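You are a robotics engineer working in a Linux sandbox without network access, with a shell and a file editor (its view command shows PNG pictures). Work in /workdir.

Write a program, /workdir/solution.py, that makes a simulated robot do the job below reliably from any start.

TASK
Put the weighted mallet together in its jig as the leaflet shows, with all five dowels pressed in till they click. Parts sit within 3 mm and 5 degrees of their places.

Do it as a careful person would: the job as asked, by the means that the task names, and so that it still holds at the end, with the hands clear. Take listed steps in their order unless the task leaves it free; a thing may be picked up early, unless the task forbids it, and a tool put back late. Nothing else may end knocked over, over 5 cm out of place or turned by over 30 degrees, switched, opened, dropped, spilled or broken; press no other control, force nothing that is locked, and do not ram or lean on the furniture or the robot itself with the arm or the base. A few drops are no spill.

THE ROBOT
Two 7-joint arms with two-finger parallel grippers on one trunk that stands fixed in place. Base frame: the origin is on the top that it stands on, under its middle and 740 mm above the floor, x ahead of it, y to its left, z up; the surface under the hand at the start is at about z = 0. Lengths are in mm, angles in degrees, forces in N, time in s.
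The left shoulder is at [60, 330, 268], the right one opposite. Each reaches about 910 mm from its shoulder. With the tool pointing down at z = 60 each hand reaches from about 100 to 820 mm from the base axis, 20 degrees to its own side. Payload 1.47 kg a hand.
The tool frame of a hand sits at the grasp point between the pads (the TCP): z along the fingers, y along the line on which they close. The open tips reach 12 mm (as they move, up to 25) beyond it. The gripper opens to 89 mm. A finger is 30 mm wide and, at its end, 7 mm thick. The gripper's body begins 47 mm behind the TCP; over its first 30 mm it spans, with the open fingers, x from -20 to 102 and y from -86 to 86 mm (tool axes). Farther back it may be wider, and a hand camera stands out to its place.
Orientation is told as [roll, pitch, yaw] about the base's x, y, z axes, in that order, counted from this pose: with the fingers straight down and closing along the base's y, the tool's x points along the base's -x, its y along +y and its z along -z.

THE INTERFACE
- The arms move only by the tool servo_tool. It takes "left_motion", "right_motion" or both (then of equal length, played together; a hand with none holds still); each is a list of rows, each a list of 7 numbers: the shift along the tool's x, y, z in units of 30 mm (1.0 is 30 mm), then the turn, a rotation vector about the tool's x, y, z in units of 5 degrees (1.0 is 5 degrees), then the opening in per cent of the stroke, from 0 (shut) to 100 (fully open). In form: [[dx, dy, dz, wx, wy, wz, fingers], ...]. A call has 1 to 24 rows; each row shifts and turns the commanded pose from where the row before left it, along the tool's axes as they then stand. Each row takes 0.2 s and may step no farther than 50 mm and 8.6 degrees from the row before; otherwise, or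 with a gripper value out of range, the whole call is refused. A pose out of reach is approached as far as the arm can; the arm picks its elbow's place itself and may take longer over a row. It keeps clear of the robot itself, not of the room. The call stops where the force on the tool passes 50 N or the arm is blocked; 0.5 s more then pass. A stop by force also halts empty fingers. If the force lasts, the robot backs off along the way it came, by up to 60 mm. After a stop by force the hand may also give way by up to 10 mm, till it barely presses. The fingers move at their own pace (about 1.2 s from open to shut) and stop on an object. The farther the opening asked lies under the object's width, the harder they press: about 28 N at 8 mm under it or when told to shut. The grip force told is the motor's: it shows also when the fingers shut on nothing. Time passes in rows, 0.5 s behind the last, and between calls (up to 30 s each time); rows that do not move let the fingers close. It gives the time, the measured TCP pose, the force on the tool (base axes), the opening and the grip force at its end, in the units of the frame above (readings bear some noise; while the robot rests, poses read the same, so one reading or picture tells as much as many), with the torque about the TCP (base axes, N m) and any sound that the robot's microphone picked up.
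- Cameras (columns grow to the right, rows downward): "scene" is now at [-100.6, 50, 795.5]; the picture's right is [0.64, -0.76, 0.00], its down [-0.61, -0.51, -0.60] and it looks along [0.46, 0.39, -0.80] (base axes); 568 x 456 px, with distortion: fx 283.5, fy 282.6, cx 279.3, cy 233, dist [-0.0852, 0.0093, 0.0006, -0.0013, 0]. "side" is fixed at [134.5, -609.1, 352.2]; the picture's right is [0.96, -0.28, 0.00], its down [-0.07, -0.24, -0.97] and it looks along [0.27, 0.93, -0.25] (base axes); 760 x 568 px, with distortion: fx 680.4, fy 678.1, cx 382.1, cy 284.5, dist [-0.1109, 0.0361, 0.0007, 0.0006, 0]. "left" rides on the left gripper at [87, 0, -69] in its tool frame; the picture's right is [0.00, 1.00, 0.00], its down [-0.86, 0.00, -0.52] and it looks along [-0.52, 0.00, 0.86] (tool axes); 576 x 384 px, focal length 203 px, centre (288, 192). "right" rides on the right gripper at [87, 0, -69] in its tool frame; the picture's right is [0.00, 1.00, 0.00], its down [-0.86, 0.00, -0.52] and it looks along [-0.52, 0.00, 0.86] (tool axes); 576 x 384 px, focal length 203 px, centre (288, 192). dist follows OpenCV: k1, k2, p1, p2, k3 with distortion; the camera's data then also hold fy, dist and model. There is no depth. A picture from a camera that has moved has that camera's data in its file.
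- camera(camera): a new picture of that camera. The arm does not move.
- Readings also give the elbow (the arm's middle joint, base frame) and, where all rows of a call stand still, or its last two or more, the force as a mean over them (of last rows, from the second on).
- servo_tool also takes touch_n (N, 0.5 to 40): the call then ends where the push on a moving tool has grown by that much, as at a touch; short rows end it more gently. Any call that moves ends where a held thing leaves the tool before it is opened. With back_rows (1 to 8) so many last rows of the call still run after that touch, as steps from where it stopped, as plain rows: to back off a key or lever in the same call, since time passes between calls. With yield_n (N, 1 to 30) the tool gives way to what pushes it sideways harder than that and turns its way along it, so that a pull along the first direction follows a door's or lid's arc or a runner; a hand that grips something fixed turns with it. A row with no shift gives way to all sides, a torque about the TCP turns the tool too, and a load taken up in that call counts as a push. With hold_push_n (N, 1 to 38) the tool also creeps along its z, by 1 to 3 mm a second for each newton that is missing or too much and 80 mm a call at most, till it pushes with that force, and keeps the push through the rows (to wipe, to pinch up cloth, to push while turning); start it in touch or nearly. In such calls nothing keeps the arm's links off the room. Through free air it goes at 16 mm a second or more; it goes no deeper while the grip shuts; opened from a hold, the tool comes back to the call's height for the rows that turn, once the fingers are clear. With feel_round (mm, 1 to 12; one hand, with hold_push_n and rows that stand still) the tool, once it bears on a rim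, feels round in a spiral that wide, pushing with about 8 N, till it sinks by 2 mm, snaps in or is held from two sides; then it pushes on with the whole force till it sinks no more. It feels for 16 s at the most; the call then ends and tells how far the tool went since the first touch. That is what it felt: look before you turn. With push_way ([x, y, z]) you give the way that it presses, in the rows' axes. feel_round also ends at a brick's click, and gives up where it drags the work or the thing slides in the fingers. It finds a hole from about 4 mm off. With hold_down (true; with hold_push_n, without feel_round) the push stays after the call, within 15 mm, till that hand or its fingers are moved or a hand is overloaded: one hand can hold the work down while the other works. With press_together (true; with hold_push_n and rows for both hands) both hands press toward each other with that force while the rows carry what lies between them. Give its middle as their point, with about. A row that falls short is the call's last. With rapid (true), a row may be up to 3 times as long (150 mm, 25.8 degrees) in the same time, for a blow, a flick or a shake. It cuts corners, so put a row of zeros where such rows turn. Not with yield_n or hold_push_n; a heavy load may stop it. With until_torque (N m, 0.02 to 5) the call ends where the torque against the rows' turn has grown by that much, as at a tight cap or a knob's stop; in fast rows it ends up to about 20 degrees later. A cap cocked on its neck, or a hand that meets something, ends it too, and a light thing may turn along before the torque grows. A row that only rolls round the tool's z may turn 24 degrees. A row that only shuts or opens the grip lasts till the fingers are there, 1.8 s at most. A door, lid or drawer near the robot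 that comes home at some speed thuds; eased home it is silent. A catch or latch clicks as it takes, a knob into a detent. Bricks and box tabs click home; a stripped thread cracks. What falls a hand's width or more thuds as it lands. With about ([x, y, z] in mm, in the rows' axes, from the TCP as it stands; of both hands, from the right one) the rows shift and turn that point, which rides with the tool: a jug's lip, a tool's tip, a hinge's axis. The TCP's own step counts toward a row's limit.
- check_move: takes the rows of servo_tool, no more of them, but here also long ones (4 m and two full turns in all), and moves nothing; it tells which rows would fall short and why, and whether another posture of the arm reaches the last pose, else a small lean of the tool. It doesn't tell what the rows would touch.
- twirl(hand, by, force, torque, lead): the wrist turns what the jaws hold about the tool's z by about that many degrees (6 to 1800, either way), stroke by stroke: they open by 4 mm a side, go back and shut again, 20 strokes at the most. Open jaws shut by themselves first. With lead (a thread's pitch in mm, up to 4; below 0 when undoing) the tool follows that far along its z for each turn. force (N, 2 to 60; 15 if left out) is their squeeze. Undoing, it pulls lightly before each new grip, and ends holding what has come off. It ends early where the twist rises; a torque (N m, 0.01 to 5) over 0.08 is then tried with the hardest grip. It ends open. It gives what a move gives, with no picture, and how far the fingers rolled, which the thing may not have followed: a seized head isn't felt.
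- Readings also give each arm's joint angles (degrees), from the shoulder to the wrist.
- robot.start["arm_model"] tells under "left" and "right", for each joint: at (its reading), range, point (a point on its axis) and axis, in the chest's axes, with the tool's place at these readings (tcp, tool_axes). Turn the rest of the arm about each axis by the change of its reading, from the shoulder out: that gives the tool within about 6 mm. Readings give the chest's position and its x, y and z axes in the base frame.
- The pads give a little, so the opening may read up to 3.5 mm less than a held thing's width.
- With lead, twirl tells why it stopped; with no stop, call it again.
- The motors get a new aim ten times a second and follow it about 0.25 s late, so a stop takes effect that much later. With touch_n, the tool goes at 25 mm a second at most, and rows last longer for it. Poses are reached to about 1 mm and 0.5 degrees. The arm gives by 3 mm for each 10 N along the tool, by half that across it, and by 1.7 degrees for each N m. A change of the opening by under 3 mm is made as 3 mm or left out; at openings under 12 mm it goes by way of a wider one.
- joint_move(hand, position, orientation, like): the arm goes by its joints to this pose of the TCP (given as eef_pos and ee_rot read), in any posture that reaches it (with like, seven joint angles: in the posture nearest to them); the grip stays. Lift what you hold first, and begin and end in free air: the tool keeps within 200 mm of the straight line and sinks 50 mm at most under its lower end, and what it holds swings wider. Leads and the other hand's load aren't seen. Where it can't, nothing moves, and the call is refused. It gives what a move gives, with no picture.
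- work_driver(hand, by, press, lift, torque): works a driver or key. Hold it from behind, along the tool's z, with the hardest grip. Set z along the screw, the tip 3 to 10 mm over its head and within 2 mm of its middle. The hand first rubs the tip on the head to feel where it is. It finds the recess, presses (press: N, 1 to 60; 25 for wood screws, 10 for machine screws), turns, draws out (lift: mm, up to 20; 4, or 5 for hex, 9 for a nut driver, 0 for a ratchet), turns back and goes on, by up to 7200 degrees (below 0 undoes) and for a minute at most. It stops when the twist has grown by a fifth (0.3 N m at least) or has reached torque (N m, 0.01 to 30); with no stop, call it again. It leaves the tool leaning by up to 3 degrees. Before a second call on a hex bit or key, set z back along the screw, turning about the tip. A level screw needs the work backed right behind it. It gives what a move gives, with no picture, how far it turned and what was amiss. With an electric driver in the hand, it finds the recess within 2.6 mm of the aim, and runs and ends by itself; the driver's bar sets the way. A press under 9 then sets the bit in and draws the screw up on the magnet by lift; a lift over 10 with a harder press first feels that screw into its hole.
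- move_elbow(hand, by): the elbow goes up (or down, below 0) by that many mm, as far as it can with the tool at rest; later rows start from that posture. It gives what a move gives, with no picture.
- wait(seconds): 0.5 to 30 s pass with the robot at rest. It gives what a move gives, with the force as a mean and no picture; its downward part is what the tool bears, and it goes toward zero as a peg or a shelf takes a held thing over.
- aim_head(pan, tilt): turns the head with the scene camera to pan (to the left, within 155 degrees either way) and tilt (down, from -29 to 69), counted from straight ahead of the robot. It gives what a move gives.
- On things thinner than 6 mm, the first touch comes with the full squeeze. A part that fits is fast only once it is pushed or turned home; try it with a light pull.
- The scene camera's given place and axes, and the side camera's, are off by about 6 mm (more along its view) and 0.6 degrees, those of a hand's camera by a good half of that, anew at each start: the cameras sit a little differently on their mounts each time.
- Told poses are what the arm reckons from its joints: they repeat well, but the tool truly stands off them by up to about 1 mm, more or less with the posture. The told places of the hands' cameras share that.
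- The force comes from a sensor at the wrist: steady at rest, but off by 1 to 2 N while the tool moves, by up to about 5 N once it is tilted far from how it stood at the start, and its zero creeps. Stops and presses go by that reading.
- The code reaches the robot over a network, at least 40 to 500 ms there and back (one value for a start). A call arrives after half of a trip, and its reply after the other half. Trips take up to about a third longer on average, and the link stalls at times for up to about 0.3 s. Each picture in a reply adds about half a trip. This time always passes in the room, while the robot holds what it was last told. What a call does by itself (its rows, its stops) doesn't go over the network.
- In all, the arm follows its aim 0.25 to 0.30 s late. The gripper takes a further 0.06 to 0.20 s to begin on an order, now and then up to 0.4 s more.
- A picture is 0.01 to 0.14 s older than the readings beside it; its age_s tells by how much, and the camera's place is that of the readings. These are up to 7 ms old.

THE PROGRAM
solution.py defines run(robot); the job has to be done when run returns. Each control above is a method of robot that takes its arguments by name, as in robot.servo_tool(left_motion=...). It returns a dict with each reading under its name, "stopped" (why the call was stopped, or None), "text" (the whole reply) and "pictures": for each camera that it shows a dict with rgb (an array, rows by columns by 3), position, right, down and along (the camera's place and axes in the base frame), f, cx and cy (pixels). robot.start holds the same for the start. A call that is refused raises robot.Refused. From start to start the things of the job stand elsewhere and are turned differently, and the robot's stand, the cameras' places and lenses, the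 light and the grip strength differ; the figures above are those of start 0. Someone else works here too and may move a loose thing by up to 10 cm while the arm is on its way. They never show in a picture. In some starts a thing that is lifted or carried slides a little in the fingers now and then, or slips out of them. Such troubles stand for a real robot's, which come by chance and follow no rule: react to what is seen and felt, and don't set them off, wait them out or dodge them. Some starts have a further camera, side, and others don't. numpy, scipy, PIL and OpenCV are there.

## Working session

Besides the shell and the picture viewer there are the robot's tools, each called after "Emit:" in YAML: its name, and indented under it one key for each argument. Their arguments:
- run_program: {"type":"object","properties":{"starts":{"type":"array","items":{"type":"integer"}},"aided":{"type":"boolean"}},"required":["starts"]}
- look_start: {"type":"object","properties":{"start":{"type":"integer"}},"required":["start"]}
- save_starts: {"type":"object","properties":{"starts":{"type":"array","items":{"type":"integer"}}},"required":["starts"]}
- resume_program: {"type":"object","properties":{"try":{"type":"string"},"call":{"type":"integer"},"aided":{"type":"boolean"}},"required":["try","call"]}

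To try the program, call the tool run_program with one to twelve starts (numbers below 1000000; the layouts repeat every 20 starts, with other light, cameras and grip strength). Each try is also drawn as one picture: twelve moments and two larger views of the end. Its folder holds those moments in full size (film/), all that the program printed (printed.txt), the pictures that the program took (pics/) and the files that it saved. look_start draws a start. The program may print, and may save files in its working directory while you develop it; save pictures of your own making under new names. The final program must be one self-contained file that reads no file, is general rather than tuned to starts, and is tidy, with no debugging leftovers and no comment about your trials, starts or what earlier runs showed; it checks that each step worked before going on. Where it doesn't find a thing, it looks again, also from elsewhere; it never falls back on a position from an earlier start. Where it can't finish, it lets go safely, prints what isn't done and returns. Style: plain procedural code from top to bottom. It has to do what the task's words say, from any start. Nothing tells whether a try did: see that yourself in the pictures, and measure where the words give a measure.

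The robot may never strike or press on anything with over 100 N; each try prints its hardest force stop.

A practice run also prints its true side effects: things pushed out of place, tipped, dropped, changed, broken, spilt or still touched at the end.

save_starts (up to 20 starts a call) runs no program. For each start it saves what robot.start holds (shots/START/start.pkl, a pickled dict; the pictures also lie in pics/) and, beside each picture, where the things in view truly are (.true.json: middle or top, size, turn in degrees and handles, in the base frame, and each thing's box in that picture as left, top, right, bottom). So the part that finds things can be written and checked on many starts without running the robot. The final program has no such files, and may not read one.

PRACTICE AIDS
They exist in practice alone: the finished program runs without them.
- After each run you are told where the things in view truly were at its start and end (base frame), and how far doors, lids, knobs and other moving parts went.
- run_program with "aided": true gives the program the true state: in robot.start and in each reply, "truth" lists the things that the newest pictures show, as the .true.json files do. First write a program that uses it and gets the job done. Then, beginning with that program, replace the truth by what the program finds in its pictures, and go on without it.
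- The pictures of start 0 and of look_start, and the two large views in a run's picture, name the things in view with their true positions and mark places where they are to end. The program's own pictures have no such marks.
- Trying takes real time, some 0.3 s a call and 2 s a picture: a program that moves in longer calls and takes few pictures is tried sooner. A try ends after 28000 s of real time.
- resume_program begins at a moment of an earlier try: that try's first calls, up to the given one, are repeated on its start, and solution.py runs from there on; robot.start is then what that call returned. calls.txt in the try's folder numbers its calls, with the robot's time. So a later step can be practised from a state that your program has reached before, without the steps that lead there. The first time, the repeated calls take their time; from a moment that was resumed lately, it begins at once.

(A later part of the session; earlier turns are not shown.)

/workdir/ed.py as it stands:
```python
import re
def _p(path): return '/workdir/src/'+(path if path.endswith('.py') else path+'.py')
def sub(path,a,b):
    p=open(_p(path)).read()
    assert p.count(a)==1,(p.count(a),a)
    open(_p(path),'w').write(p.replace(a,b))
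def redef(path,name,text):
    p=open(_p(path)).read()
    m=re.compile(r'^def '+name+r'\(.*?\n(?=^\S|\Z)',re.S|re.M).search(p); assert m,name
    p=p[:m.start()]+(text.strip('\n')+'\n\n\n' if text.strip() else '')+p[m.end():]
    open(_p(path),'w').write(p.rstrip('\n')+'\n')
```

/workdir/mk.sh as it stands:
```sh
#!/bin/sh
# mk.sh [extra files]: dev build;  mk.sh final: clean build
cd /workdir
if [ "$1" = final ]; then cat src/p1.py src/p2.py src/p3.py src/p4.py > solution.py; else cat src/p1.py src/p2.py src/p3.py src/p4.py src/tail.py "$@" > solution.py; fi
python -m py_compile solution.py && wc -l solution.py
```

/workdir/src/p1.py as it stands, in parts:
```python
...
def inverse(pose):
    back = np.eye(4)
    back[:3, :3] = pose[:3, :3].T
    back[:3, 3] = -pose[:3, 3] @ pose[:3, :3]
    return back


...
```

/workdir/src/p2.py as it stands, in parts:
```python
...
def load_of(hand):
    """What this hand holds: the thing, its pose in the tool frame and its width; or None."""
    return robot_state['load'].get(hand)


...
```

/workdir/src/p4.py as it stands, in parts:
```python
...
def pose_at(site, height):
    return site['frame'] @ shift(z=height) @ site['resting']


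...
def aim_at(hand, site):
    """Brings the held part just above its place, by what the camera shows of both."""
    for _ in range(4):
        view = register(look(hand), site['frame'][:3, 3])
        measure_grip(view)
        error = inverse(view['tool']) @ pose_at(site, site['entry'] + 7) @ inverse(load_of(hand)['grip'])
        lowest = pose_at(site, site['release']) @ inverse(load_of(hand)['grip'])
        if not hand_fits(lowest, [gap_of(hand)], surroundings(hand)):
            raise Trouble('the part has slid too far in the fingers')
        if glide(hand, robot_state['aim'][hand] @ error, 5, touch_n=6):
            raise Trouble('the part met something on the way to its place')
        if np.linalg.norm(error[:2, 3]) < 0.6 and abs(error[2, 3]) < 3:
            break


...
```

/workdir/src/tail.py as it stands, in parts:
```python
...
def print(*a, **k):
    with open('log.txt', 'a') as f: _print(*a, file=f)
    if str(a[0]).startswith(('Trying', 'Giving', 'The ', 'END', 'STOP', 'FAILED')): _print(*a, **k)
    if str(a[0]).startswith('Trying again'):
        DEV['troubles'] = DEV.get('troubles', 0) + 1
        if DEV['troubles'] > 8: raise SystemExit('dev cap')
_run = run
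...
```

```bash
cd /workdir && python - <<'EOF'
from ed import *
sub('p4', "lowest = pose_at(site, site['release']) @ inverse(load_of(hand)['grip'])", "lowest = pose_at(site, site['release'] + 3) @ inverse(load_of(hand)['grip'])")
EOF
grep -n "lowest = pose_at" src/p4.py; ./mk.sh; sed -n '/STEP (.marked/,/STEP (.dowel/p' runs/031_start610/log.txt | grep -v "look \|jm " | cut -c1-190 | tail -22;  sed -n '/STEP (.block/,/STEP (.weight/p' runs/031_start610/log.txt | grep -v "look \|jm " | cut -c1-190 | head -60
```

```text
318:        lowest = pose_at(site, site['release'] + 3) @ inverse(load_of(hand)['grip'])
1823 solution.py
  anyhow 24 0.72 (2 views) marked cheek [168.7, 446.1, 9.0] yaw 69.7 tilt 0.0 | err [-0.3, 0.1, 0.0] dyaw -0.3 ttilt 0
  anyhow 24 0.27 (2 views) marked cheek [186.5, 439.7, 9.0] yaw 69.6 tilt 0.0 | err [17.5, -6.3, 0.0] dyaw -0.4 ttilt 0
  seek found marked cheek [168.7, 446.1, 9.0] yaw 69.7 tilt 0.0 | err [-0.3, 0.1, 0.0] dyaw -0.3 ttilt 0
  confirm True [0.68, 0.64, 0.25] marked cheek [168.5, 446.6, 9.0] yaw 69.5 tilt 0.0 | err [-0.5, 0.6, 0.0] dyaw -0.5 ttilt 0
  pick left spare [355.0, 150.0, 16.0] head -20 tilt 25 w 58.0+11 tcp [0.0, -2.6, 28.5]
    servo [357.5, 150.2, 44.5] aim [357.5, 150.0, 41.5] F [0.2, -0.2, 0.2] gap 58.1  stopped in row 12 (left hand): the force on the tool changed by as muc
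  confirm True [0.7, 0.0, 0.0] marked cheek [354.5, 150.4, 25.0] yaw 90.1 tilt 0.0 | err [-0.5, 0.4, 0.0] dyaw 0.1 ttilt 0
  pick left final head 0 tilt 0 w 58.0+12 tcp [0.0, 0.0, 27.1]
Trying again, as the marked cheek slipped out of the fingers.
  seek marked cheek [354.1, 150.4, 90.7] yaw 90.0 tilt 0.5 | err [-0.9, 0.4, 65.7] dyaw -0.0 ttilt 0 [182s]
  anyhow 150 0.70 (3 views) marked cheek [354.5, 150.4, 25.0] yaw 90.0 tilt 0.0 | err [-0.5, -0.6, 0.0] dyaw -0.0 ttilt 0
  anyhow 150 0.34 (3 views) marked cheek [371.2, 150.4, 25.0] yaw 90.0 tilt 0.0 | err [16.2, -0.6, 0.0] dyaw -0.0 ttilt 0
  anyhow 24 0.70 (3 views) marked cheek [354.7, 150.5, 25.0] yaw 89.9 tilt 0.0 | err [-0.3, -0.5, 0.0] dyaw -0.1 ttilt 0
  anyhow 24 0.34 (3 views) marked cheek [371.3, 150.4, 25.0] yaw 89.9 tilt 0.0 | err [16.3, -0.6, 0.0] dyaw -0.1 ttilt 0
  seek found marked cheek [354.7, 150.5, 25.0] yaw 89.9 tilt 0.0 | err [-0.3, -0.5, 0.0] dyaw -0.1 ttilt 0
  confirm True [0.7, 0.0, 0.0] marked cheek [354.8, 150.6, 25.0] yaw 89.9 tilt 0.0 | err [-0.2, -0.4, 0.0] dyaw -0.1 ttilt 0
  pick left final head -0 tilt 0 w 58.0+12 tcp [0.0, 0.0, 27.1]
  grip 0.67 d [-0.1, 0.1, 0.6] rot [0.0, -0.0, -0.0] reg [-0.0, 0.3, -0.1] marked cheek [465.0, 150.0, 90.6] yaw 179.9 tilt 0.4 | err [-0.0, -0.0, -0.4] dyaw -0.1 ttilt 0
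  grip 0.58 d [0.1, -0.0, -0.2] rot [0.1, 0.0, -0.0] reg [-0.1, 0.2, 0.0] marked cheek [464.7, 150.4, 31.6] yaw 179.9 tilt 0.5 | err [-0.3, 0.4, -0.4] dyaw -0.1 ttilt 0
  lowered True height 3.5 (release 4, entry 8)
  inspect 0.1 [0.7, 0.7, 0.3] off [-0.7, 0.1, 0.1] marked cheek [464.1, 150.0, 17.1] yaw 0.1 tilt 0.1 | err [0.1, 0.0, 0.1] dyaw 0.1 ttilt 0
STEP ('dowel', -19.5, 41) [248s] real 137
STEP ('block', 0, 41) [609s] real 292
The drag has no plan
  confirm True [0.8, 0.76] block [176.5, 19.2, 11.0] yaw 113.7 tilt 0.0 | err [-0.5, 0.2, -0.0] dyaw -0.3 ttilt 0
  pick left final head 24 tilt 10 w 58.0+12 tcp [-0.0, -1.1, 30.4]
Trying again, as the block slipped out of the fingers.
  seek block [177.4, 19.3, 92.9] yaw 113.8 tilt 0.3 | err [0.4, 0.3, 81.9] dyaw -0.2 ttilt 0 [623s]
  anyhow 150 0.81 (3 views) block [206.4, 36.7, 11.0] yaw 156.6 tilt 0.0 | err [0.4, -0.3, -0.0] dyaw -0.4 ttilt 0
  anyhow 150 0.23 (3 views) block [332.2, 112.7, 45.0] yaw 89.7 tilt 90.0 | err [126.2, 75.7, 34.0] dyaw -67.3 ttilt 0
  anyhow 24 0.78 (3 views) block [206.3, 36.6, 11.0] yaw 156.6 tilt 0.0 | err [0.3, -0.4, -0.0] dyaw -0.4 ttilt 0
  anyhow 24 0.19 (3 views) block [240.9, 34.6, 29.0] yaw 156.1 tilt 90.0 | err [34.9, -2.4, 18.0] dyaw -0.9 ttilt 0
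  seek found block [206.3, 36.6, 11.0] yaw 156.6 tilt 0.0 | err [0.3, -0.4, -0.0] dyaw -0.4 ttilt 0
  confirm True [0.86, 0.82, 0.0] block [206.0, 36.4, 11.0] yaw 156.7 tilt 0.0 | err [-0.0, -0.6, -0.0] dyaw -0.3 ttilt 0
  pick left final head 67 tilt 0 w 58.0+12 tcp [0.0, 0.0, 28.1]
  grip 0.71 d [0.1, 0.1, 0.8] rot [0.1, -0.0, -0.1] reg [-1.4, 0.9, -0.3] block [462.5, 191.6, 92.1] yaw -179.9 tilt 0.2 | err [-1.5, 0.6, 0.1] dyaw 0.1 ttilt 0
  grip 0.70 d [0.1, 0.0, -0.1] rot [0.0, -0.0, -0.0] reg [-1.5, 0.8, -0.2] block [464.0, 191.8, 83.7] yaw -179.9 tilt 0.2 | err [-1.0, 0.8, -0.3] dyaw 0.1 ttilt 0
  grip 0.70 d [-0.0, -0.0, 0.0] rot [0.0, -0.1, -0.0] reg [-1.5, 0.6, -0.1] block [464.4, 190.8, 84.7] yaw -179.8 tilt 0.2 | err [-1.6, 0.8, -0.3] dyaw 0.2 ttilt 0
    servo [465.6, 189.6, 55.2] aim [465.2, 189.9, 52.2] F [0.0, 0.5, 0.0] gap 58.1  stopped in row 24 (left hand): the force on the tool changed by as muc
  lowered True height 0.4 (release 0, entry 40)
  centring [-0.2, -0.2]
  centred [-0.3, -0.2]
  inspect -0.1 [0.72, 0.66, 0.18, 0.13, 0.21, 0.22, 0.22, 0.14, 0.24, 0.24, 0.18] off [0.3, 0.1, -0.1] block [464.3, 191.2, 36.9] yaw 0.0 tilt 0.2 | err [-1.7, 1.2, -0.1] dyaw 0.0 ttilt 0
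STEP ('block', 0, -41) [697s] real 339
The drag has no plan
  confirm True [0.8, 0.76, 0.11] block [398.9, -130.1, 11.0] yaw 107.4 tilt 0.0 | err [-0.1, -0.1, 0.0] dyaw 0.4 ttilt 0
  pick left final head 17 tilt 0 w 58.0+12 tcp [0.0, 0.0, 28.1]
  grip 0.70 d [0.6, 0.1, 1.0] rot [0.0, 0.2, -0.1] reg [-1.1, 1.2, 0.3] block [463.2, 111.0, 91.9] yaw -179.9 tilt 0.2 | err [-0.8, 1.0, -0.1] dyaw 0.1 ttilt 0
  grip 0.74 d [0.1, -0.0, -0.0] rot [-0.0, 0.0, -0.0] reg [-0.9, 1.2, 0.2] block [464.2, 109.4, 84.5] yaw -179.9 tilt 0.2 | err [-0.8, 0.4, 0.5] dyaw 0.1 ttilt 0
    servo [465.5, 106.7, 55.5] aim [465.2, 106.8, 51.8] F [-0.1, 0.4, 0.3] gap 58.1  stopped in row 24 (left hand): the force on the tool changed by as muc
  lowered True height 0.3 (release 0, entry 40)
  centring [0.2, 0.2]
  centred [0.2, 0.2]
  inspect 0.6 [0.72, 0.72, 0.7, 0.08, 0.18, 0.24, 0.2, 0.21, 0.14, 0.1, 0.09] off [0.3, -0.2, 0.6] block [464.5, 108.8, 37.6] yaw 0.0 tilt 0.1 | err [-1.5, 0.8, 0.6] dyaw 0.0 ttilt 0
STEP ('weight', 0, 41) [731s] real 355
```

```bash
cd /workdir && sed -i "s/DEV\['troubles'\] > 8/DEV['troubles'] > 16/" src/tail.py && ./mk.sh && df -h /workdir | tail -1 && du -sh runs
```

```text
1823 solution.py
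/dev/vda        252G  8.7G   73G  11% /
7.1G	runs
```

Emit:
run_program:
  starts: [710,731,752,773,794,815,836,857,878,899]

```text
start 710: the program ran to its end; ended at 1042 s after 603 calls; force stops 0; side effects: none; picture: runs/032_start710/film.png
truly, at the start (base frame, mm): marked cheek middle [179.0, 460.0, 9.0], turned 137.0 degrees; mallet handle middle [336.0, 290.0, 11.0], turned -96.0 degrees; red cheek middle [422.0, 416.0, 9.0], turned 172.0 degrees; core block middle [177.0, 20.0, 11.0], turned -156.0 degrees; brass weight middle [255.0, -14.0, 11.0], turned -153.0 degrees; core block middle [399.0, -130.0, 11.0], turned -163.0 degrees; brass weight middle [334.0, 52.0, 11.0], turned 176.0 degrees; dowel middle [308.0, 12.0, 31.0], turned -90.0 degrees; dowel middle [344.0, -32.0, 31.0], turned -90.0 degrees; dowel middle [380.0, 12.0, 31.0], turned -90.0 degrees; dowel middle [416.0, -32.0, 31.0], turned -90.0 degrees; dowel middle [452.0, 12.0, 31.0], turned -90.0 degrees; leaflet middle [658.0, 231.0, 133.0], turned -86.0 degrees; vice screw middle [376.0, -251.0, 18.0], turned -89.0 degrees
truly, at the end (base frame, mm): marked cheek middle [465.0, 151.0, 17.0], turned -90.0 degrees; mallet handle middle [371.0, 151.0, 37.0], turned -90.0 degrees; red cheek middle [465.0, 150.0, 57.0], turned -90.0 degrees; core block middle [465.0, 192.0, 37.0], turned -90.0 degrees; brass weight middle [466.0, 192.0, 37.0], turned -145.0 degrees; core block middle [465.0, 110.0, 37.0], turned -90.0 degrees; brass weight middle [466.0, 110.0, 37.0], turned -97.0 degrees; dowel middle [446.0, 192.0, 38.0], turned -84.0 degrees; dowel middle [446.0, 110.0, 39.0], turned -90.0 degrees; dowel middle [465.0, 151.0, 39.0], turned -89.0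 degrees; dowel middle [485.0, 192.0, 39.0], turned -87.0 degrees; dowel middle [485.0, 110.0, 39.0], turned -89.0 degrees; leaflet middle [658.0, 231.0, 133.0], turned -86.0 degrees; vice screw middle [376.0, -386.0, 18.0], turned -88.0 degrees; vice screw middle [376.0, -321.0, 18.0], turned -91.0 degrees; vice screw middle [376.0, -251.0, 18.0], turned -89.0 degrees
Trying again, as the block slipped out of the fingers.
Trying again, as the block slipped out of the fingers.
Trying again, as the block slipped out of the fingers.
Trying again, as the block slipped out of the fingers.
The mallet is put together.
END [1042s] real 624 looks 91

start 731: the program ran to its end; ended at 1205 s after 729 calls; force stops 0; side effects: none; picture: runs/032_start731/film.png
truly, at the start (base frame, mm): marked cheek middle [174.0, 608.0, 9.0], turned 135.0 degrees; mallet handle middle [393.0, 511.0, 11.0], turned -102.0 degrees; red cheek middle [446.0, 664.0, 9.0], turned 130.0 degrees; core block middle [185.0, 236.0, 11.0], turned 16.0 degrees; brass weight middle [433.0, 97.0, 11.0], turned 23.0 degrees; core block middle [571.0, 101.0, 11.0], turned 58.0 degrees; brass weight middle [270.0, 237.0, 11.0], turned -111.0 degrees; dowel middle [308.0, 212.0, 31.0], turned -90.0 degrees; dowel middle [344.0, 168.0, 31.0], turned -90.0 degrees; dowel middle [380.0, 212.0, 31.0], turned -90.0 degrees; dowel middle [416.0, 168.0, 31.0], turned -90.0 degrees; dowel middle [452.0, 212.0, 31.0], turned -90.0 degrees; vice screw middle [376.0, -51.0, 18.0], turned -89.0 degrees; vice screw middle [376.0, -121.0, 18.0], turned -91.0 degrees; leaflet middle [664.0, 427.0, 133.0], turned -86.0 degrees; vice screw middle [376.0, -186.0, 18.0], turned -88.0 degrees
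truly, at the end (base frame, mm): marked cheek middle [465.0, 351.0, 17.0], turned -90.0 degrees; mallet handle middle [371.0, 351.0, 37.0], turned -90.0 degrees; red cheek middle [446.0, 664.0, 9.0], turned 130.0 degrees; core block middle [465.0, 392.0, 37.0], turned 90.0 degrees; brass weight middle [369.0, 248.0, 10.0], turned 47.0 degrees; core block middle [465.0, 310.0, 37.0], turned 90.0 degrees; brass weight middle [465.0, 393.0, 37.0], turned -109.0 degrees; dowel middle [445.0, 392.0, 39.0], turned -84.0 degrees; dowel middle [446.0, 310.0, 39.0], turned -82.0 degrees; dowel middle [465.0, 351.0, 38.0], turned -81.0 degrees; dowel middle [484.0, 392.0, 39.0], turned -86.0 degrees; dowel middle [485.0, 310.0, 39.0], turned -91.0 degrees; padauk socket knob middle [365.0, -532.0, 17.0], turned -68.0 degrees; vice screw middle [376.0, -186.0, 18.0], turned -88.0 degrees; walnut socket knob middle [365.0, -668.0, 17.0], turned -79.0 degrees; leaflet middle [674.0, -360.0, 133.0], turned -90.0 degrees
Trying again, as the dowel does not go into its place.
Trying again, as the weight slipped out of the fingers.
Trying again, as the weight slipped out of the fingers.
Trying again, as there is no way to take hold of the weight.
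Trying again, as there is no way to take hold of the weight.
Trying again, as there is no way to take hold of the weight.
Trying again, as the weight was not found.
STOP dev cap
END [1204s] real 823 looks 140

start 752: the program ran to its end; ended at 782 s after 482 calls; force stops 0; side effects: none; picture: runs/032_start752/film.png
truly, at the start (base frame, mm): marked cheek middle [240.0, 547.0, 9.0], turned -49.0 degrees; mallet handle middle [298.0, 385.0, 11.0], turned -84.0 degrees; red cheek middle [441.0, 514.0, 9.0], turned -94.0 degrees; core block middle [385.0, -67.0, 11.0], turned 37.0 degrees; brass weight middle [479.0, 33.0, 11.0], turned -133.0 degrees; core block middle [509.0, -72.0, 11.0], turned -50.0 degrees; brass weight middle [252.0, -37.0, 11.0], turned 69.0 degrees; dowel middle [308.0, 112.0, 31.0], turned -90.0 degrees; dowel middle [344.0, 68.0, 31.0], turned -90.0 degrees; dowel middle [380.0, 112.0, 31.0], turned -90.0 degrees; dowel middle [416.0, 68.0, 31.0], turned -90.0 degrees; dowel middle [452.0, 112.0, 31.0], turned -90.0 degrees; vice screw middle [376.0, -151.0, 18.0], turned -89.0 degrees; vice screw middle [376.0, -221.0, 18.0], turned -91.0 degrees; leaflet middle [662.0, 257.0, 133.0], turned -94.0 degrees; vice screw middle [376.0, -286.0, 18.0], turned -88.0 degrees
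truly, at the end (base frame, mm): marked cheek middle [465.0, 250.0, 17.0], turned 90.0 degrees; mallet handle middle [370.0, 250.0, 37.0], turned -90.0 degrees; red cheek middle [465.0, 250.0, 57.0], turned -90.0 degrees; core block middle [464.0, 291.0, 37.0], turned 90.0 degrees; brass weight middle [464.0, 208.0, 37.0], turned -87.0 degrees; core block middle [464.0, 208.0, 37.0], turned 90.0 degrees; brass weight middle [464.0, 291.0, 37.0], turned 70.0 degrees; dowel middle [445.0, 291.0, 39.0], turned -91.0 degrees; dowel middle [445.0, 209.0, 39.0], turned -91.0 degrees; dowel middle [465.0, 250.0, 39.0], turned -90.0 degrees; dowel middle [484.0, 291.0, 39.0], turned -91.0 degrees; dowel middle [484.0, 209.0, 39.0], turned -91.0 degrees; leaflet middle [662.0, 257.0, 133.0], turned -94.0 degrees; vice screw middle [376.0, -286.0, 18.0], turned -88.0 degrees; vice screw middle [376.0, -221.0, 18.0], turned -91.0 degrees; padauk socket knob middle [365.0, -632.0, 17.0], turned -68.0 degrees
Trying again, as the fingers did not get down to the handle.
The mallet is put together.
END [782s] real 473 looks 67

start 773: the program ran to its end; ended at 876 s after 501 calls; force stops 0; side effects: none; picture: runs/032_start773/film.png
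truly, at the start (base frame, mm): marked cheek middle [248.0, 364.0, 9.0], turned -82.0 degrees; mallet handle middle [306.0, 241.0, 11.0], turned -89.0 degrees; red cheek middle [463.0, 385.0, 9.0], turned -163.0 degrees; core block middle [132.0, -4.0, 11.0], turned -144.0 degrees; brass weight middle [512.0, -186.0, 11.0], turned 65.0 degrees; core block middle [417.0, -209.0, 11.0], turned 116.0 degrees; brass weight middle [166.0, -256.0, 11.0], turned 8.0 degrees; dowel middle [258.0, -38.0, 31.0], turned -90.0 degrees; dowel middle [294.0, -82.0, 31.0], turned -90.0 degrees; dowel middle [330.0, -38.0, 31.0], turned -90.0 degrees; dowel middle [366.0, -82.0, 31.0], turned -90.0 degrees; dowel middle [402.0, -38.0, 31.0], turned -90.0 degrees; leaflet middle [615.0, 81.0, 133.0], turned -90.0 degrees; vice screw middle [326.0, -301.0, 18.0], turned -89.0 degrees; vice screw middle [326.0, -371.0, 18.0], turned -91.0 degrees
truly, at the end (base frame, mm): marked cheek middle [415.0, 100.0, 17.0], turned 90.0 degrees; mallet handle middle [320.0, 100.0, 37.0], turned -90.0 degrees; red cheek middle [415.0, 100.0, 57.0], turned -90.0 degrees; core block middle [414.0, 141.0, 37.0], turned -90.0 degrees; brass weight middle [415.0, 58.0, 37.0], turned 63.0 degrees; core block middle [414.0, 59.0, 37.0], turned -90.0 degrees; brass weight middle [414.0, 141.0, 37.0], turned -30.0 degrees; dowel middle [395.0, 141.0, 39.0], turned -91.0 degrees; dowel middle [395.0, 59.0, 39.0], turned -89.0 degrees; dowel middle [415.0, 100.0, 39.0], turned -83.0 degrees; dowel middle [434.0, 141.0, 38.0], turned -86.0 degrees; dowel middle [434.0, 59.0, 39.0], turned -90.0 degrees; leaflet middle [615.0, 81.0, 133.0], turned -90.0 degrees; vice screw middle [326.0, -436.0, 18.0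], turned -88.0 degrees; vice screw middle [326.0, -371.0, 18.0], turned -91.0 degrees; vice screw middle [326.0, -301.0, 18.0], turned -89.0 degrees
Trying again, as the fingers did not close on the block.
The mallet is put together.
END [875s] real 564 looks 63

start 794: the program ran to its end; ended at 768 s after 478 calls; force stops 0; side effects: none; picture: runs/032_start794/film.png
truly, at the start (base frame, mm): marked cheek middle [176.0, 264.0, 9.0], turned -105.0 degrees; mallet handle middle [459.0, 423.0, 11.0], turned -168.0 degrees; red cheek middle [282.0, 452.0, 9.0], turned 130.0 degrees; core block middle [177.0, -146.0, 11.0], turned 55.0 degrees; brass weight middle [525.0, -129.0, 11.0], turned 6.0 degrees; core block middle [524.0, 49.0, 11.0], turned -111.0 degrees; brass weight middle [183.0, 31.0, 11.0], turned -138.0 degrees; dowel middle [308.0, 62.0, 31.0], turned -90.0 degrees; dowel middle [344.0, 18.0, 31.0], turned -90.0 degrees; dowel middle [380.0, 62.0, 31.0], turned -90.0 degrees; dowel middle [416.0, 18.0, 31.0], turned -90.0 degrees; dowel middle [452.0, 62.0, 31.0], turned -90.0 degrees; leaflet middle [678.0, 189.0, 133.0], turned -89.0 degrees; vice screw middle [376.0, -201.0, 18.0], turned -89.0 degrees; vice screw middle [376.0, -271.0, 18.0], turned -91.0 degrees; vice screw middle [376.0, -336.0, 18.0], turned -88.0 degrees
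truly, at the end (base frame, mm): marked cheek middle [465.0, 200.0, 17.0], turned -90.0 degrees; mallet handle middle [370.0, 200.0, 37.0], turned -90.0 degrees; red cheek middle [465.0, 200.0, 57.0], turned -90.0 degrees; core block middle [465.0, 242.0, 37.0], turned 90.0 degrees; brass weight middle [465.0, 159.0, 37.0], turned 13.0 degrees; core block middle [465.0, 159.0, 37.0], turned -90.0 degrees; brass weight middle [465.0, 242.0, 37.0], turned -140.0 degrees; dowel middle [446.0, 242.0, 39.0], turned -90.0 degrees; dowel middle [445.0, 160.0, 39.0], turned -90.0 degrees; dowel middle [465.0, 201.0, 39.0], turned -90.0 degrees; dowel middle [485.0, 241.0, 38.0], turned -84.0 degrees; dowel middle [484.0, 159.0, 38.0], turned -88.0 degrees; leaflet middle [678.0, 189.0, 133.0], turned -89.0 degrees; vice screw middle [376.0, -336.0, 18.0], turned -88.0 degrees; vice screw middle [376.0, -271.0, 18.0], turned -91.0 degrees; vice screw middle [376.0, -201.0, 18.0], turned -89.0 degrees
The mallet is put together.
END [768s] real 472 looks 65

start 815: the program ran to its end; ended at 769 s after 481 calls; force stops 0; side effects: none; picture: runs/032_start815/film.png
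truly, at the start (base frame, mm): marked cheek middle [234.0, 378.0, 9.0], turned 179.0 degrees; mallet handle middle [310.0, 248.0, 11.0], turned -89.0 degrees; red cheek middle [387.0, 368.0, 9.0], turned 82.0 degrees; core block middle [285.0, -201.0, 11.0], turned -9.0 degrees; brass weight middle [179.0, -200.0, 11.0], turned -156.0 degrees; core block middle [398.0, -153.0, 11.0], turned 124.0 degrees; brass weight middle [149.0, -103.0, 11.0], turned -163.0 degrees; dowel middle [258.0, -38.0, 31.0], turned -90.0 degrees; dowel middle [294.0, -82.0, 31.0], turned -90.0 degrees; dowel middle [330.0, -38.0, 31.0], turned -90.0 degrees; dowel middle [366.0, -82.0, 31.0], turned -90.0 degrees; dowel middle [402.0, -38.0, 31.0], turned -90.0 degrees; leaflet middle [619.0, 116.0, 133.0], turned -89.0 degrees; vice screw middle [326.0, -301.0, 18.0], turned -89.0 degrees; vice screw middle [326.0, -371.0, 18.0], turned -91.0 degrees
truly, at the end (base frame, mm): marked cheek middle [414.0, 100.0, 17.0], turned -90.0 degrees; mallet handle middle [320.0, 100.0, 37.0], turned -90.0 degrees; red cheek middle [414.0, 100.0, 57.0], turned 90.0 degrees; core block middle [414.0, 141.0, 37.0], turned 91.0 degrees; brass weight middle [415.0, 59.0, 37.0], turned 170.0 degrees; core block middle [414.0, 59.0, 37.0], turned -90.0 degrees; brass weight middle [414.0, 141.0, 37.0], turned -172.0 degrees; dowel middle [395.0, 141.0, 39.0], turned -90.0 degrees; dowel middle [395.0, 59.0, 38.0], turned -85.0 degrees; dowel middle [414.0, 100.0, 38.0], turned -82.0 degrees; dowel middle [434.0, 141.0, 38.0], turned -79.0 degrees; dowel middle [434.0, 59.0, 39.0], turned -90.0 degrees; leaflet middle [619.0, 116.0, 133.0], turned -89.0 degrees; vice screw middle [326.0, -436.0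, 18.0], turned -88.0 degrees; vice screw middle [326.0, -371.0, 18.0], turned -91.0 degrees; vice screw middle [326.0, -301.0, 18.0], turned -89.0 degrees
Trying again, as the weight slipped out of the fingers.
The mallet is put together.
END [769s] real 564 looks 69

start 836: the program ran to its end; ended at 685 s after 478 calls; force stops 0; side effects: none; picture: runs/032_start836/film.png
truly, at the start (base frame, mm): marked cheek middle [215.0, 410.0, 9.0], turned -17.0 degrees; mallet handle middle [422.0, 311.0, 11.0], turned -96.0 degrees; red cheek middle [424.0, 424.0, 9.0], turned 85.0 degrees; core block middle [151.0, -7.0, 11.0], turned -90.0 degrees; brass weight middle [257.0, -38.0, 11.0], turned -91.0 degrees; core block middle [189.0, -235.0, 11.0], turned 49.0 degrees; brass weight middle [435.0, -130.0, 11.0], turned 142.0 degrees; dowel middle [308.0, 12.0, 31.0], turned -90.0 degrees; dowel middle [344.0, -32.0, 31.0], turned -90.0 degrees; dowel middle [380.0, 12.0, 31.0], turned -90.0 degrees; dowel middle [416.0, -32.0, 31.0], turned -90.0 degrees; dowel middle [452.0, 12.0, 31.0], turned -90.0 degrees; leaflet middle [673.0, 87.0, 133.0], turned -88.0 degrees; vice screw middle [376.0, -251.0, 18.0], turned -89.0 degrees; vice screw middle [376.0, -321.0, 18.0], turned -91.0 degrees
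truly, at the end (base frame, mm): marked cheek middle [466.0, 149.0, 17.0], turned 90.0 degrees; mallet handle middle [371.0, 149.0, 37.0], turned -90.0 degrees; red cheek middle [465.0, 149.0, 57.0], turned 90.0 degrees; core block middle [466.0, 190.0, 37.0], turned -90.0 degrees; brass weight middle [466.0, 190.0, 37.0], turned -93.0 degrees; core block middle [466.0, 108.0, 37.0], turned 90.0 degrees; brass weight middle [466.0, 108.0, 37.0], turned 148.0 degrees; dowel middle [446.0, 190.0, 38.0], turned -81.0 degrees; dowel middle [446.0, 108.0, 38.0], turned -85.0 degrees; dowel middle [466.0, 149.0, 38.0], turned -83.0 degrees; dowel middle [485.0, 190.0, 40.0], turned -91.0 degrees; dowel middle [485.0, 108.0, 39.0], turned -90.0 degrees; leaflet middle [673.0, 87.0, 133.0], turned -88.0 degrees; vice screw middle [376.0, -386.0, 18.0], turned -88.0 degrees; vice screw middle [376.0, -321.0, 18.0], turned -91.0 degrees; vice screw middle [376.0, -251.0, 18.0], turned -89.0 degrees
The mallet is put together.
END [685s] real 445 looks 66

start 857: the program ran to its end; ended at 905 s after 553 calls; force stops 0; side effects: none; picture: runs/032_start857/film.png
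truly, at the start (base frame, mm): marked cheek middle [255.0, 324.0, 9.0], turned -14.0 degrees; mallet handle middle [371.0, 225.0, 11.0], turned -91.0 degrees; red cheek middle [398.0, 391.0, 9.0], turned -94.0 degrees; core block middle [187.0, -119.0, 11.0], turned -16.0 degrees; brass weight middle [440.0, -164.0, 11.0], turned -64.0 degrees; core block middle [567.0, -138.0, 11.0], turned 83.0 degrees; brass weight middle [123.0, -19.0, 11.0], turned 51.0 degrees; dowel middle [308.0, -38.0, 31.0], turned -90.0 degrees; dowel middle [344.0, -82.0, 31.0], turned -90.0 degrees; dowel middle [380.0, -38.0, 31.0], turned -90.0 degrees; dowel middle [416.0, -82.0, 31.0], turned -90.0 degrees; dowel middle [452.0, -38.0, 31.0], turned -90.0 degrees; vice screw middle [376.0, -301.0, 18.0], turned -89.0 degrees; leaflet middle [672.0, 131.0, 133.0], turned -90.0 degrees; vice screw middle [376.0, -371.0, 18.0], turned -91.0 degrees
truly, at the end (base frame, mm): marked cheek middle [465.0, 100.0, 17.0], turned 90.0 degrees; mallet handle middle [371.0, 100.0, 37.0], turned -90.0 degrees; red cheek middle [465.0, 100.0, 57.0], turned -90.0 degrees; core block middle [465.0, 141.0, 37.0], turned 91.0 degrees; brass weight middle [466.0, 59.0, 37.0], turned -61.0 degrees; core block middle [466.0, 59.0, 37.0], turned 90.0 degrees; dowel middle [446.0, 141.0, 39.0], turned -82.0 degrees; dowel middle [446.0, 59.0, 39.0], turned -88.0 degrees; dowel middle [465.0, 100.0, 38.0], turned -82.0 degrees; dowel middle [485.0, 141.0, 38.0], turned -112.0 degrees; dowel middle [485.0, 59.0, 39.0], turned -88.0 degrees; leaflet middle [672.0, 131.0, 133.0], turned -90.0 degrees; vice screw middle [376.0, -436.0, 18.0], turned -88.0 degrees; vice screw middle [376.0, -371.0, 18.0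], turned -91.0 degrees; vice screw middle [376.0, -301.0, 18.0], turned -89.0 degrees
Trying again, as the marked cheek slipped out of the fingers.
Trying again, as the red cheek slipped out of the fingers.
The mallet is put together.
END [905s] real 576 looks 81

start 878: the program ran to its end; ended at 954 s after 548 calls; force stops 0; side effects: none; picture: runs/032_start878/film.png
truly, at the start (base frame, mm): marked cheek middle [153.0, 143.0, 9.0], turned -102.0 degrees; mallet handle middle [377.0, 252.0, 11.0], turned -95.0 degrees; red cheek middle [450.0, 376.0, 9.0], turned -107.0 degrees; core block middle [155.0, -202.0, 11.0], turned -126.0 degrees; brass weight middle [210.0, -118.0, 11.0], turned -37.0 degrees; core block middle [457.0, -201.0, 11.0], turned 72.0 degrees; brass weight middle [632.0, -208.0, 11.0], turned -33.0 degrees; dowel middle [308.0, -38.0, 31.0], turned -90.0 degrees; dowel middle [344.0, -82.0, 31.0], turned -90.0 degrees; dowel middle [380.0, -38.0, 31.0], turned -90.0 degrees; dowel middle [416.0, -82.0, 31.0], turned -90.0 degrees; dowel middle [452.0, -38.0, 31.0], turned -90.0 degrees; leaflet middle [659.0, 133.0, 133.0], turned -96.0 degrees; vice screw middle [376.0, -301.0, 18.0], turned -89.0 degrees; vice screw middle [376.0, -371.0, 18.0], turned -91.0 degrees; vice screw middle [376.0, -436.0, 18.0], turned -88.0 degrees
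truly, at the end (base frame, mm): marked cheek middle [465.0, 99.0, 17.0], turned -90.0 degrees; mallet handle middle [371.0, 99.0, 37.0], turned -90.0 degrees; red cheek middle [466.0, 99.0, 57.0], turned 91.0 degrees; core block middle [465.0, 140.0, 37.0], turned -89.0 degrees; brass weight middle [465.0, 141.0, 37.0], turned -31.0 degrees; core block middle [466.0, 58.0, 37.0], turned 91.0 degrees; brass weight middle [465.0, 58.0, 37.0], turned -34.0 degrees; dowel middle [445.0, 140.0, 39.0], turned -82.0 degrees; dowel middle [447.0, 58.0, 39.0], turned -88.0 degrees; dowel middle [465.0, 99.0, 39.0], turned -83.0 degrees; dowel middle [484.0, 141.0, 39.0], turned -83.0 degrees; dowel middle [486.0, 59.0, 39.0], turned -88.0 degrees; leaflet middle [659.0, 133.0, 133.0], turned -96.0 degrees; vice screw middle [376.0, -436.0, 18.0], turned -88.0 degrees; vice screw middle [376.0, -371.0, 18.0], turned -91.0 degrees; vice screw middle [376.0, -301.0, 18.0], turned -89.0 degrees
Trying again, as the fingers did not close on the block.
The mallet is put together.
END [954s] real 687 looks 76

start 899: the program ran to its end; ended at 748 s after 485 calls; force stops 0; side effects: none; picture: runs/032_start899/film.png
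truly, at the start (base frame, mm): marked cheek middle [170.0, 458.0, 9.0], turned 110.0 degrees; mallet handle middle [368.0, 358.0, 11.0], turned -97.0 degrees; red cheek middle [461.0, 496.0, 9.0], turned -26.0 degrees; core block middle [277.0, -48.0, 11.0], turned 85.0 degrees; brass weight middle [282.0, -134.0, 11.0], turned -51.0 degrees; core block middle [237.0, 33.0, 11.0], turned 178.0 degrees; brass weight middle [473.0, -82.0, 11.0], turned 125.0 degrees; dowel middle [308.0, 62.0, 31.0], turned -90.0 degrees; dowel middle [344.0, 18.0, 31.0], turned -90.0 degrees; dowel middle [380.0, 62.0, 31.0], turned -90.0 degrees; dowel middle [416.0, 18.0, 31.0], turned -90.0 degrees; dowel middle [452.0, 62.0, 31.0], turned -90.0 degrees; leaflet middle [647.0, 145.0, 133.0], turned -97.0 degrees; vice screw middle [376.0, -201.0, 18.0], turned -89.0 degrees; vice screw middle [376.0, -271.0, 18.0], turned -91.0 degrees
truly, at the end (base frame, mm): marked cheek middle [466.0, 200.0, 17.0], turned -90.0 degrees; mallet handle middle [371.0, 200.0, 37.0], turned -90.0 degrees; red cheek middle [466.0, 201.0, 57.0], turned 90.0 degrees; core block middle [466.0, 159.0, 37.0], turned 90.0 degrees; brass weight middle [466.0, 242.0, 37.0], turned -57.0 degrees; core block middle [466.0, 242.0, 37.0], turned -90.0 degrees; brass weight middle [466.0, 159.0, 37.0], turned 122.0 degrees; dowel middle [446.0, 242.0, 39.0], turned -82.0 degrees; dowel middle [446.0, 160.0, 39.0], turned -90.0 degrees; dowel middle [466.0, 200.0, 38.0], turned -84.0 degrees; dowel middle [485.0, 241.0, 39.0], turned -87.0 degrees; dowel middle [485.0, 159.0, 39.0], turned -89.0 degrees; leaflet middle [647.0, 145.0, 133.0], turned -97.0 degrees; vice screw middle [376.0, -336.0, 18.0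], turned -88.0 degrees; vice screw middle [376.0, -271.0, 18.0], turned -91.0 degrees; vice screw middle [376.0, -201.0, 18.0], turned -89.0 degrees
The mallet is put together.
END [748s] real 488 looks 69
```

```bash
cd /workdir && grep -v "jm " runs/032_start731/log.txt | sed -n '/STEP (.weight., 0, -41/,$p' | grep -v "look " | cut -c1-170; echo; grep -v "jm \|look " runs/032_start857/log.txt | sed -n '/STEP (.weight., 0, 41/,/STEP (.red/p' | cut -c1-170
```

```text
STEP ('weight', 0, -41) [689s] real 441
  confirm True [0.91, 0.87, 0.03] weight [433.4, 95.9, 10.5] yaw 0.3 tilt 0.0
  pick left final head 0 tilt 0 w 20+12 tcp [0.0, 0.0, 34.1]
Trying again, as the weight slipped out of the fingers.
  seek weight [432.1, 96.5, 81.2] yaw -0.0 tilt 0.2 [705s]
  anyhow 150 0.77 (3 views) weight [429.4, 121.5, 10.0] yaw 103.4 tilt 90.0
  anyhow 150 -0.01 (3 views) weight [436.7, 136.1, 50.8] yaw 2.7 tilt 13.6
  anyhow 24 0.82 (3 views) weight [429.6, 121.5, 10.0] yaw 102.2 tilt 90.0
  seek found weight [429.6, 121.5, 10.0] yaw 102.2 tilt 90.0
  confirm True [0.83, 0.29] weight [430.0, 122.0, 10.0] yaw 102.1 tilt 90.0
  pick left spare [355.0, 296.0, 16.0] head -78 tilt 45 w 20+11 tcp [-23.3, -0.0, 3.4]
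Trying again, as the weight slipped out of the fingers.
  seek weight [355.2, 296.0, 99.9] yaw 45.2 tilt 0.2 [764s]
  anyhow 150 0.51 (3 views) weight [369.7, 248.1, 10.3] yaw 56.6 tilt 84.6
  anyhow 150 0.03 (3 views) weight [465.1, 308.7, 37.2] yaw 0.3 tilt 0.1
  anyhow 24 0.62 (3 views) weight [369.7, 247.8, 10.0] yaw 137.1 tilt 90.0
  seek found weight [369.7, 247.8, 10.0] yaw 137.1 tilt 90.0
Trying again, as there is no way to take hold of the weight.
  seek weight [369.7, 247.8, 10.0] yaw 137.1 tilt 90.0 [792s]
  anyhow 150 0.36 (3 views) weight [369.9, 247.4, 10.0] yaw 138.4 tilt 90.0
  anyhow 150 0.04 (3 views) weight [464.6, 309.5, 40.0] yaw 0.3 tilt 0.0
  anyhow 24 0.38 (3 views) weight [369.6, 247.7, 10.0] yaw 137.2 tilt 90.0
  anyhow 24 0.00 (3 views) weight [379.5, 268.3, 30.6] yaw -0.4 tilt 35.7
  anyhow 430 0.35 (13 views) weight [369.8, 247.6, 10.0] yaw 138.0 tilt 90.0
  anyhow 430 0.04 (13 views) weight [465.8, 308.8, 37.6] yaw 0.3 tilt 0.2
  anyhow 24 0.38 (3 views) weight [369.7, 247.7, 10.0] yaw 137.3 tilt 90.0
  seek found weight [369.7, 247.7, 10.0] yaw 137.3 tilt 90.0
Trying again, as there is no way to take hold of the weight.
  seek weight [369.7, 247.7, 10.0] yaw 137.3 tilt 90.0 [905s]
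  anyhow 150 0.22 (3 views) weight [369.7, 247.7, 10.0] yaw 139.0 tilt 90.0
  anyhow 150 0.10 (3 views) weight [463.7, 386.9, 58.0] yaw 39.5 tilt 90.0
  anyhow 24 0.22 (3 views) weight [369.5, 247.9, 10.0] yaw 136.7 tilt 90.0
  anyhow 430 0.21 (13 views) weight [369.6, 247.9, 10.0] yaw 137.6 tilt 90.0
  anyhow 430 0.04 (13 views) weight [465.9, 309.2, 37.8] yaw 0.3 tilt 0.1
  anyhow 24 0.23 (3 views) weight [369.8, 247.5, 10.0] yaw 137.8 tilt 90.0
  anyhow 430 0.22 (23 views) weight [369.7, 247.7, 10.1] yaw 134.8 tilt 86.4
  anyhow 430 0.04 (23 views) weight [465.9, 309.1, 37.9] yaw 0.3 tilt 0.2
  anyhow 24 0.23 (3 views) weight [369.8, 247.6, 10.0] yaw 137.6 tilt 90.0
  seek found weight [369.8, 247.5, 10.0] yaw 137.8 tilt 90.0
Trying again, as there is no way to take hold of the weight.
  seek weight [369.8, 247.5, 10.0] yaw 137.8 tilt 90.0 [1094s]
  anyhow 150 0.14 (3 views) weight [369.9, 247.5, 10.0] yaw 138.5 tilt 90.0
  anyhow 150 0.05 (3 views) weight [462.5, 360.3, 76.5] yaw 0.0 tilt 0.0
  anyhow 430 0.13 (10 views) weight [369.7, 247.6, 9.3] yaw 76.9 tilt 88.9
  anyhow 430 0.04 (10 views) weight [465.5, 308.7, 37.4] yaw 0.3 tilt 0.1
  anyhow 430 0.13 (17 views) weight [369.7, 247.6, 9.3] yaw 76.9 tilt 88.9
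  anyhow 430 0.04 (17 views) weight [465.5, 308.6, 37.6] yaw 0.3 tilt 0.0
Trying again, as the weight was not found.
  seek weight [369.8, 247.5, 10.0] yaw 137.8 tilt 90.0 [1204s]
STOP dev cap
END [1204s] real 823 looks 140

STEP ('weight', 0, 41) [654s] real 435
  confirm True [0.86, 0.83] weight [122.6, -20.1, 10.5] yaw 0.1 tilt 0.0
  pick left final head 0 tilt 0 w 20+12 tcp [0.0, 0.0, 34.1]
  grip 0.64 d [0.2, 0.1, 0.7] rot [-0.0, 0.3, 0.0] reg [-0.4, 1.4, -0.6] weight [464.6, 142.0, 91.0] yaw 0.5 tilt 0.1
  grip 0.66 d [0.1, -0.0, -0.1] rot [-0.0, 0.2, -0.0] reg [-0.5, 1.0, -0.6] weight [465.4, 141.0, 65.1] yaw 0.6 tilt 0.3
  lowered True height 13.8 (release 14, entry 22)
  inspect 2.5 [0.86, 0.87, 0.88, 0.2, 0.08, 0.12, 0.07] off [-0.5, 0.1, 2.5] weight [464.5, 141.4, 39.0] yaw 0.6 tilt 0.0
    servo [464.6, 141.0, 73.0] aim [464.5, 141.4, 65.4] F [-0.1, -0.1, 0.6] gap 0.0  stopped in row 19 (left hand): the force on the tool changed by as muc
  pushed to 10 N: tcp z 73.0 clicks 5
  pressed 10: felt 1.6
  inspect 0.1 [1.18, 0.77, 0.76, 0.16, 0.28, 0.25, 0.24] off [0.4, 0.1, 0.1] weight [465.4, 141.5, 36.6] yaw 0.6 tilt 0.1
STEP ('weight', 0, -41) [726s] real 483
  confirm True [1.0, 0.96, 0.03] weight [440.1, -164.9, 10.5] yaw 0.1 tilt 0.0
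  pick left final head 0 tilt 0 w 20+12 tcp [0.0, 0.0, 34.1]
  grip 0.66 d [0.1, 0.1, 0.3] rot [0.0, 0.2, -0.0] reg [-0.2, 1.1, -0.6] weight [466.4, 59.8, 91.8] yaw 0.6 tilt 0.3
  grip 0.52 d [0.2, 0.0, -0.2] rot [-0.0, 0.2, -0.0] reg [-0.1, 1.2, -0.2] weight [465.2, 59.5, 66.2] yaw 0.6 tilt 0.3
  grip 0.56 d [0.2, 0.0, -0.1] rot [-0.0, 0.1, -0.0] reg [-0.0, 1.1, -0.0] weight [465.3, 59.5, 66.2] yaw 0.6 tilt 0.3
  lowered True height 14.6 (release 14, entry 22)
  inspect 2.8 [0.79, 0.81, 0.82, 0.16, 0.07, 0.11, 0.05] off [-0.5, 0.1, 2.8] weight [465.3, 59.4, 39.3] yaw 0.6 tilt 0.0
    servo [465.1, 59.3, 72.9] aim [465.3, 59.4, 65.4] F [-0.3, 0.1, 0.8] gap 0.0  stopped in row 20 (left hand): the force on the tool changed by as muc
  pushed to 10 N: tcp z 72.8 clicks 5
  pressed 10: felt 1.4
  inspect 0.2 [1.19, 0.76, 0.74, 0.18, 0.25, 0.23, 0.21] off [0.3, 0.1, 0.2] weight [466.1, 59.5, 36.7] yaw 0.6 tilt 0.0
STEP ('red cheek', 0, 0) [793s] real 518
```

```bash
cd /workdir && grep -v "jm " runs/032_start731/log.txt | grep -B45 -A22 "the dowel does not go" | cut -c1-190
```

```text
    servo [465.1, 350.3, 90.6] aim [464.5, 350.4, 84.4] F [0.0, 0.1, 0.6] gap 0.0  stopped in row 10 (left hand): the force on the tool changed by as muc
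  pushed to 12 N: tcp z 89.5 clicks 3
  pressed 12: felt -0.9
    look 26 inspect [303s]
  inspect -1.3 [0.65, 0.37, 0.33, 0.43, 0.41] off [0.3, 0.0, -1.3] dowel [464.8, 350.4, 37.7] yaw 0.3 tilt 0.1
STEP ('dowel', 19.5, 41) [303s] real 232
    look 27 line_up_over [307s]
  confirm True [0.75, 0.0] dowel [416.7, 167.6, 31.0] yaw 0.3 tilt 0.0
  pick left final head 0 tilt 0 w 10+12 tcp [0.0, 0.0, 51.0]
    look 28 aim_at [320s]
  grip 0.73 d [0.2, 0.1, 0.7] rot [0.0, 0.1, 0.0] reg [-1.2, -0.1, 0.4] dowel [482.5, 390.2, 108.8] yaw 0.2 tilt 0.1
    look 29 aim_at [326s]
  grip 0.59 d [0.5, 0.1, -0.7] rot [0.0, 0.3, 0.0] reg [-1.4, -0.1, 0.3] dowel [484.5, 392.3, 60.0] yaw 0.2 tilt 0.3
    look 30 aim_at [328s]
  grip 0.65 d [1.1, -0.0, -5.5] rot [0.1, 6.5, 0.0] reg [-1.3, -0.1, 0.2] dowel [484.8, 391.7, 65.5] yaw 0.2 tilt 6.8
    look 31 aim_at [331s]
  grip 0.64 d [-0.0, -0.0, 0.0] rot [0.0, -0.0, -0.0] reg [-1.3, -0.2, 0.2] dowel [483.9, 390.9, 60.0] yaw 0.4 tilt 0.3
    servo [485.1, 391.9, 77.3] aim [485.9, 392.3, 62.8] F [0.2, 0.3, 0.4] gap 9.9  stopped in row 3 (left hand): the force on the tool changed by as much
  lowered False height 19.7 (release 5, entry 14)
    look 32 aim_at [336s]
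  grip 0.57 d [0.7, 0.0, 1.4] rot [0.0, -5.1, -0.0] reg [-1.4, -0.2, 0.2] dowel [483.8, 391.6, 62.5] yaw 0.4 tilt 5.0
    look 33 aim_at [339s]
  grip 0.65 d [0.1, 0.0, -3.1] rot [0.0, 5.9, 0.0] reg [-1.5, -0.1, 0.3] dowel [484.3, 391.6, 63.4] yaw 0.5 tilt 5.8
    look 34 aim_at [342s]
  grip 0.61 d [-0.3, 0.1, 1.0] rot [0.0, -0.6, 0.0] reg [-1.2, 0.0, 0.3] dowel [483.9, 391.5, 59.6] yaw 0.0 tilt 0.6
    servo [484.8, 392.1, 77.4] aim [485.2, 392.1, 61.6] F [0.1, 0.3, 0.9] gap 9.9  stopped in row 3 (left hand): the force on the tool changed by as much
  lowered False height 20.4 (release 5, entry 14)
    look 35 aim_at [346s]
  grip 0.58 d [0.5, -0.0, 2.0] rot [0.0, -5.7, -0.0] reg [-1.0, -0.1, 0.3] dowel [483.8, 391.7, 62.4] yaw -0.0 tilt 6.0
    look 36 aim_at [349s]
  grip 0.66 d [0.2, -0.1, -3.5] rot [0.0, 6.1, 0.0] reg [-1.2, -0.2, 0.2] dowel [484.2, 391.2, 63.7] yaw 0.6 tilt 6.4
    look 37 aim_at [352s]
  grip 0.59 d [-0.4, 0.1, 1.3] rot [-0.0, -0.8, -0.0] reg [-1.1, 0.1, 0.1] dowel [483.7, 391.1, 59.7] yaw 0.1 tilt 1.0
    servo [483.9, 392.4, 77.4] aim [484.5, 392.4, 61.0] F [-0.1, -0.2, 1.0] gap 9.9  stopped in row 3 (left hand): the force on the tool changed by as much
  lowered False height 20.5 (release 5, entry 14)
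    look 38 aim_at [357s]
  grip 0.61 d [0.0, 0.1, 2.0] rot [0.0, -6.4, -0.0] reg [-1.1, -0.2, 0.1] dowel [483.0, 391.7, 62.7] yaw 0.1 tilt 6.5
    look 39 aim_at [360s]
  grip 0.64 d [0.4, -0.1, -4.3] rot [0.0, 6.5, 0.0] reg [-1.0, -0.3, 0.3] dowel [484.5, 391.4, 64.5] yaw 0.6 tilt 6.8
    look 40 aim_at [363s]
  grip 0.63 d [-0.3, 0.2, 1.0] rot [0.0, -0.5, -0.0] reg [-0.7, -0.1, 0.0] dowel [485.3, 391.2, 60.8] yaw 0.0 tilt 0.5
    look 41 aim_at [365s]
  grip 0.65 d [-0.1, -0.0, -0.0] rot [0.0, -0.1, 0.0] reg [-0.4, -0.2, 0.2] dowel [484.8, 391.5, 60.8] yaw 0.5 tilt 0.2
    servo [483.1, 392.1, 77.1] aim [481.7, 392.4, 57.0] F [0.8, 0.1, 0.7] gap 9.9  stopped in row 3 (left hand): the force on the tool changed by as much
  lowered False height 21.5 (release 5, entry 14)
Trying again, as the dowel does not go into its place.
    servo [353.9, 349.9, 67.6] aim [353.7, 350.2, 56.6] F [0.1, 0.5, 0.8] gap 9.9  stopped in row 9 (left hand): the force on the tool changed by as much
    look 42 line_up_over [384s]
  confirm True [0.71, 0.0, 0.0] dowel [348.5, 348.8, 43.0] yaw 0.3 tilt 0.0
  pick left final head 0 tilt 0 w 10+12 tcp [0.0, 0.0, 51.0]
    look 43 aim_at [397s]
  grip 0.74 d [-0.3, 0.1, 0.2] rot [0.0, -0.8, 0.0] reg [-0.2, -0.2, -0.1] dowel [483.3, 391.4, 108.8] yaw 0.4 tilt 0.8
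    look 44 aim_at [401s]
  grip 0.73 d [0.1, 0.0, -0.3] rot [0.0, 0.2, 0.0] reg [-0.3, -0.2, 0.0] dowel [483.8, 391.2, 60.0] yaw -0.0 tilt 0.4
    servo [484.5, 391.6, 72.0] aim [484.2, 391.6, 68.3] F [0.0, 0.6, -0.5] gap 9.9  stopped in row 8 (left hand): the force on the tool changed by as much
    servo [485.3, 389.1, 66.7] aim [484.2, 391.6, 72.0] F [-0.1, 0.9, 1.0] gap 9.9  FEEL stopped in row 3 (left hand): it sank and bears again, or is held from
  lowered True height 3.8 (release 5, entry 14)
  pushed to 11 N: tcp z 66.6 clicks 3
    servo [484.4, 391.5, 93.8] aim [483.8, 391.5, 84.4] F [0.2, 0.1, 1.0] gap 0.0  stopped in row 9 (left hand): the force on the tool changed by as much
    servo [482.9, 391.3, 90.2] aim [480.7, 390.9, 84.8] F [0.4, 0.8, 8.9] gap 0.0 snap 
  pushed to 28 N: tcp z 90.4 clicks 4
  pressed 28: felt -0.0
    look 45 inspect [443s]
  inspect 14.1 [0.36, 0.38, 0.32, 0.4, 0.42] off [0.7, -0.6, 14.1] dowel [484.5, 390.9, 53.1] yaw 0.3 tilt 0.1
STEP ('dowel', 19.5, -41) [443s] real 308
    look 46 line_up_over [447s]
  confirm True [0.77, 0.04, 0.0] dowel [452.9, 212.2, 31.0] yaw 0.3 tilt 0.0
  pick left final head 0 tilt 0 w 10+12 tcp [0.0, 0.0, 51.0]
```

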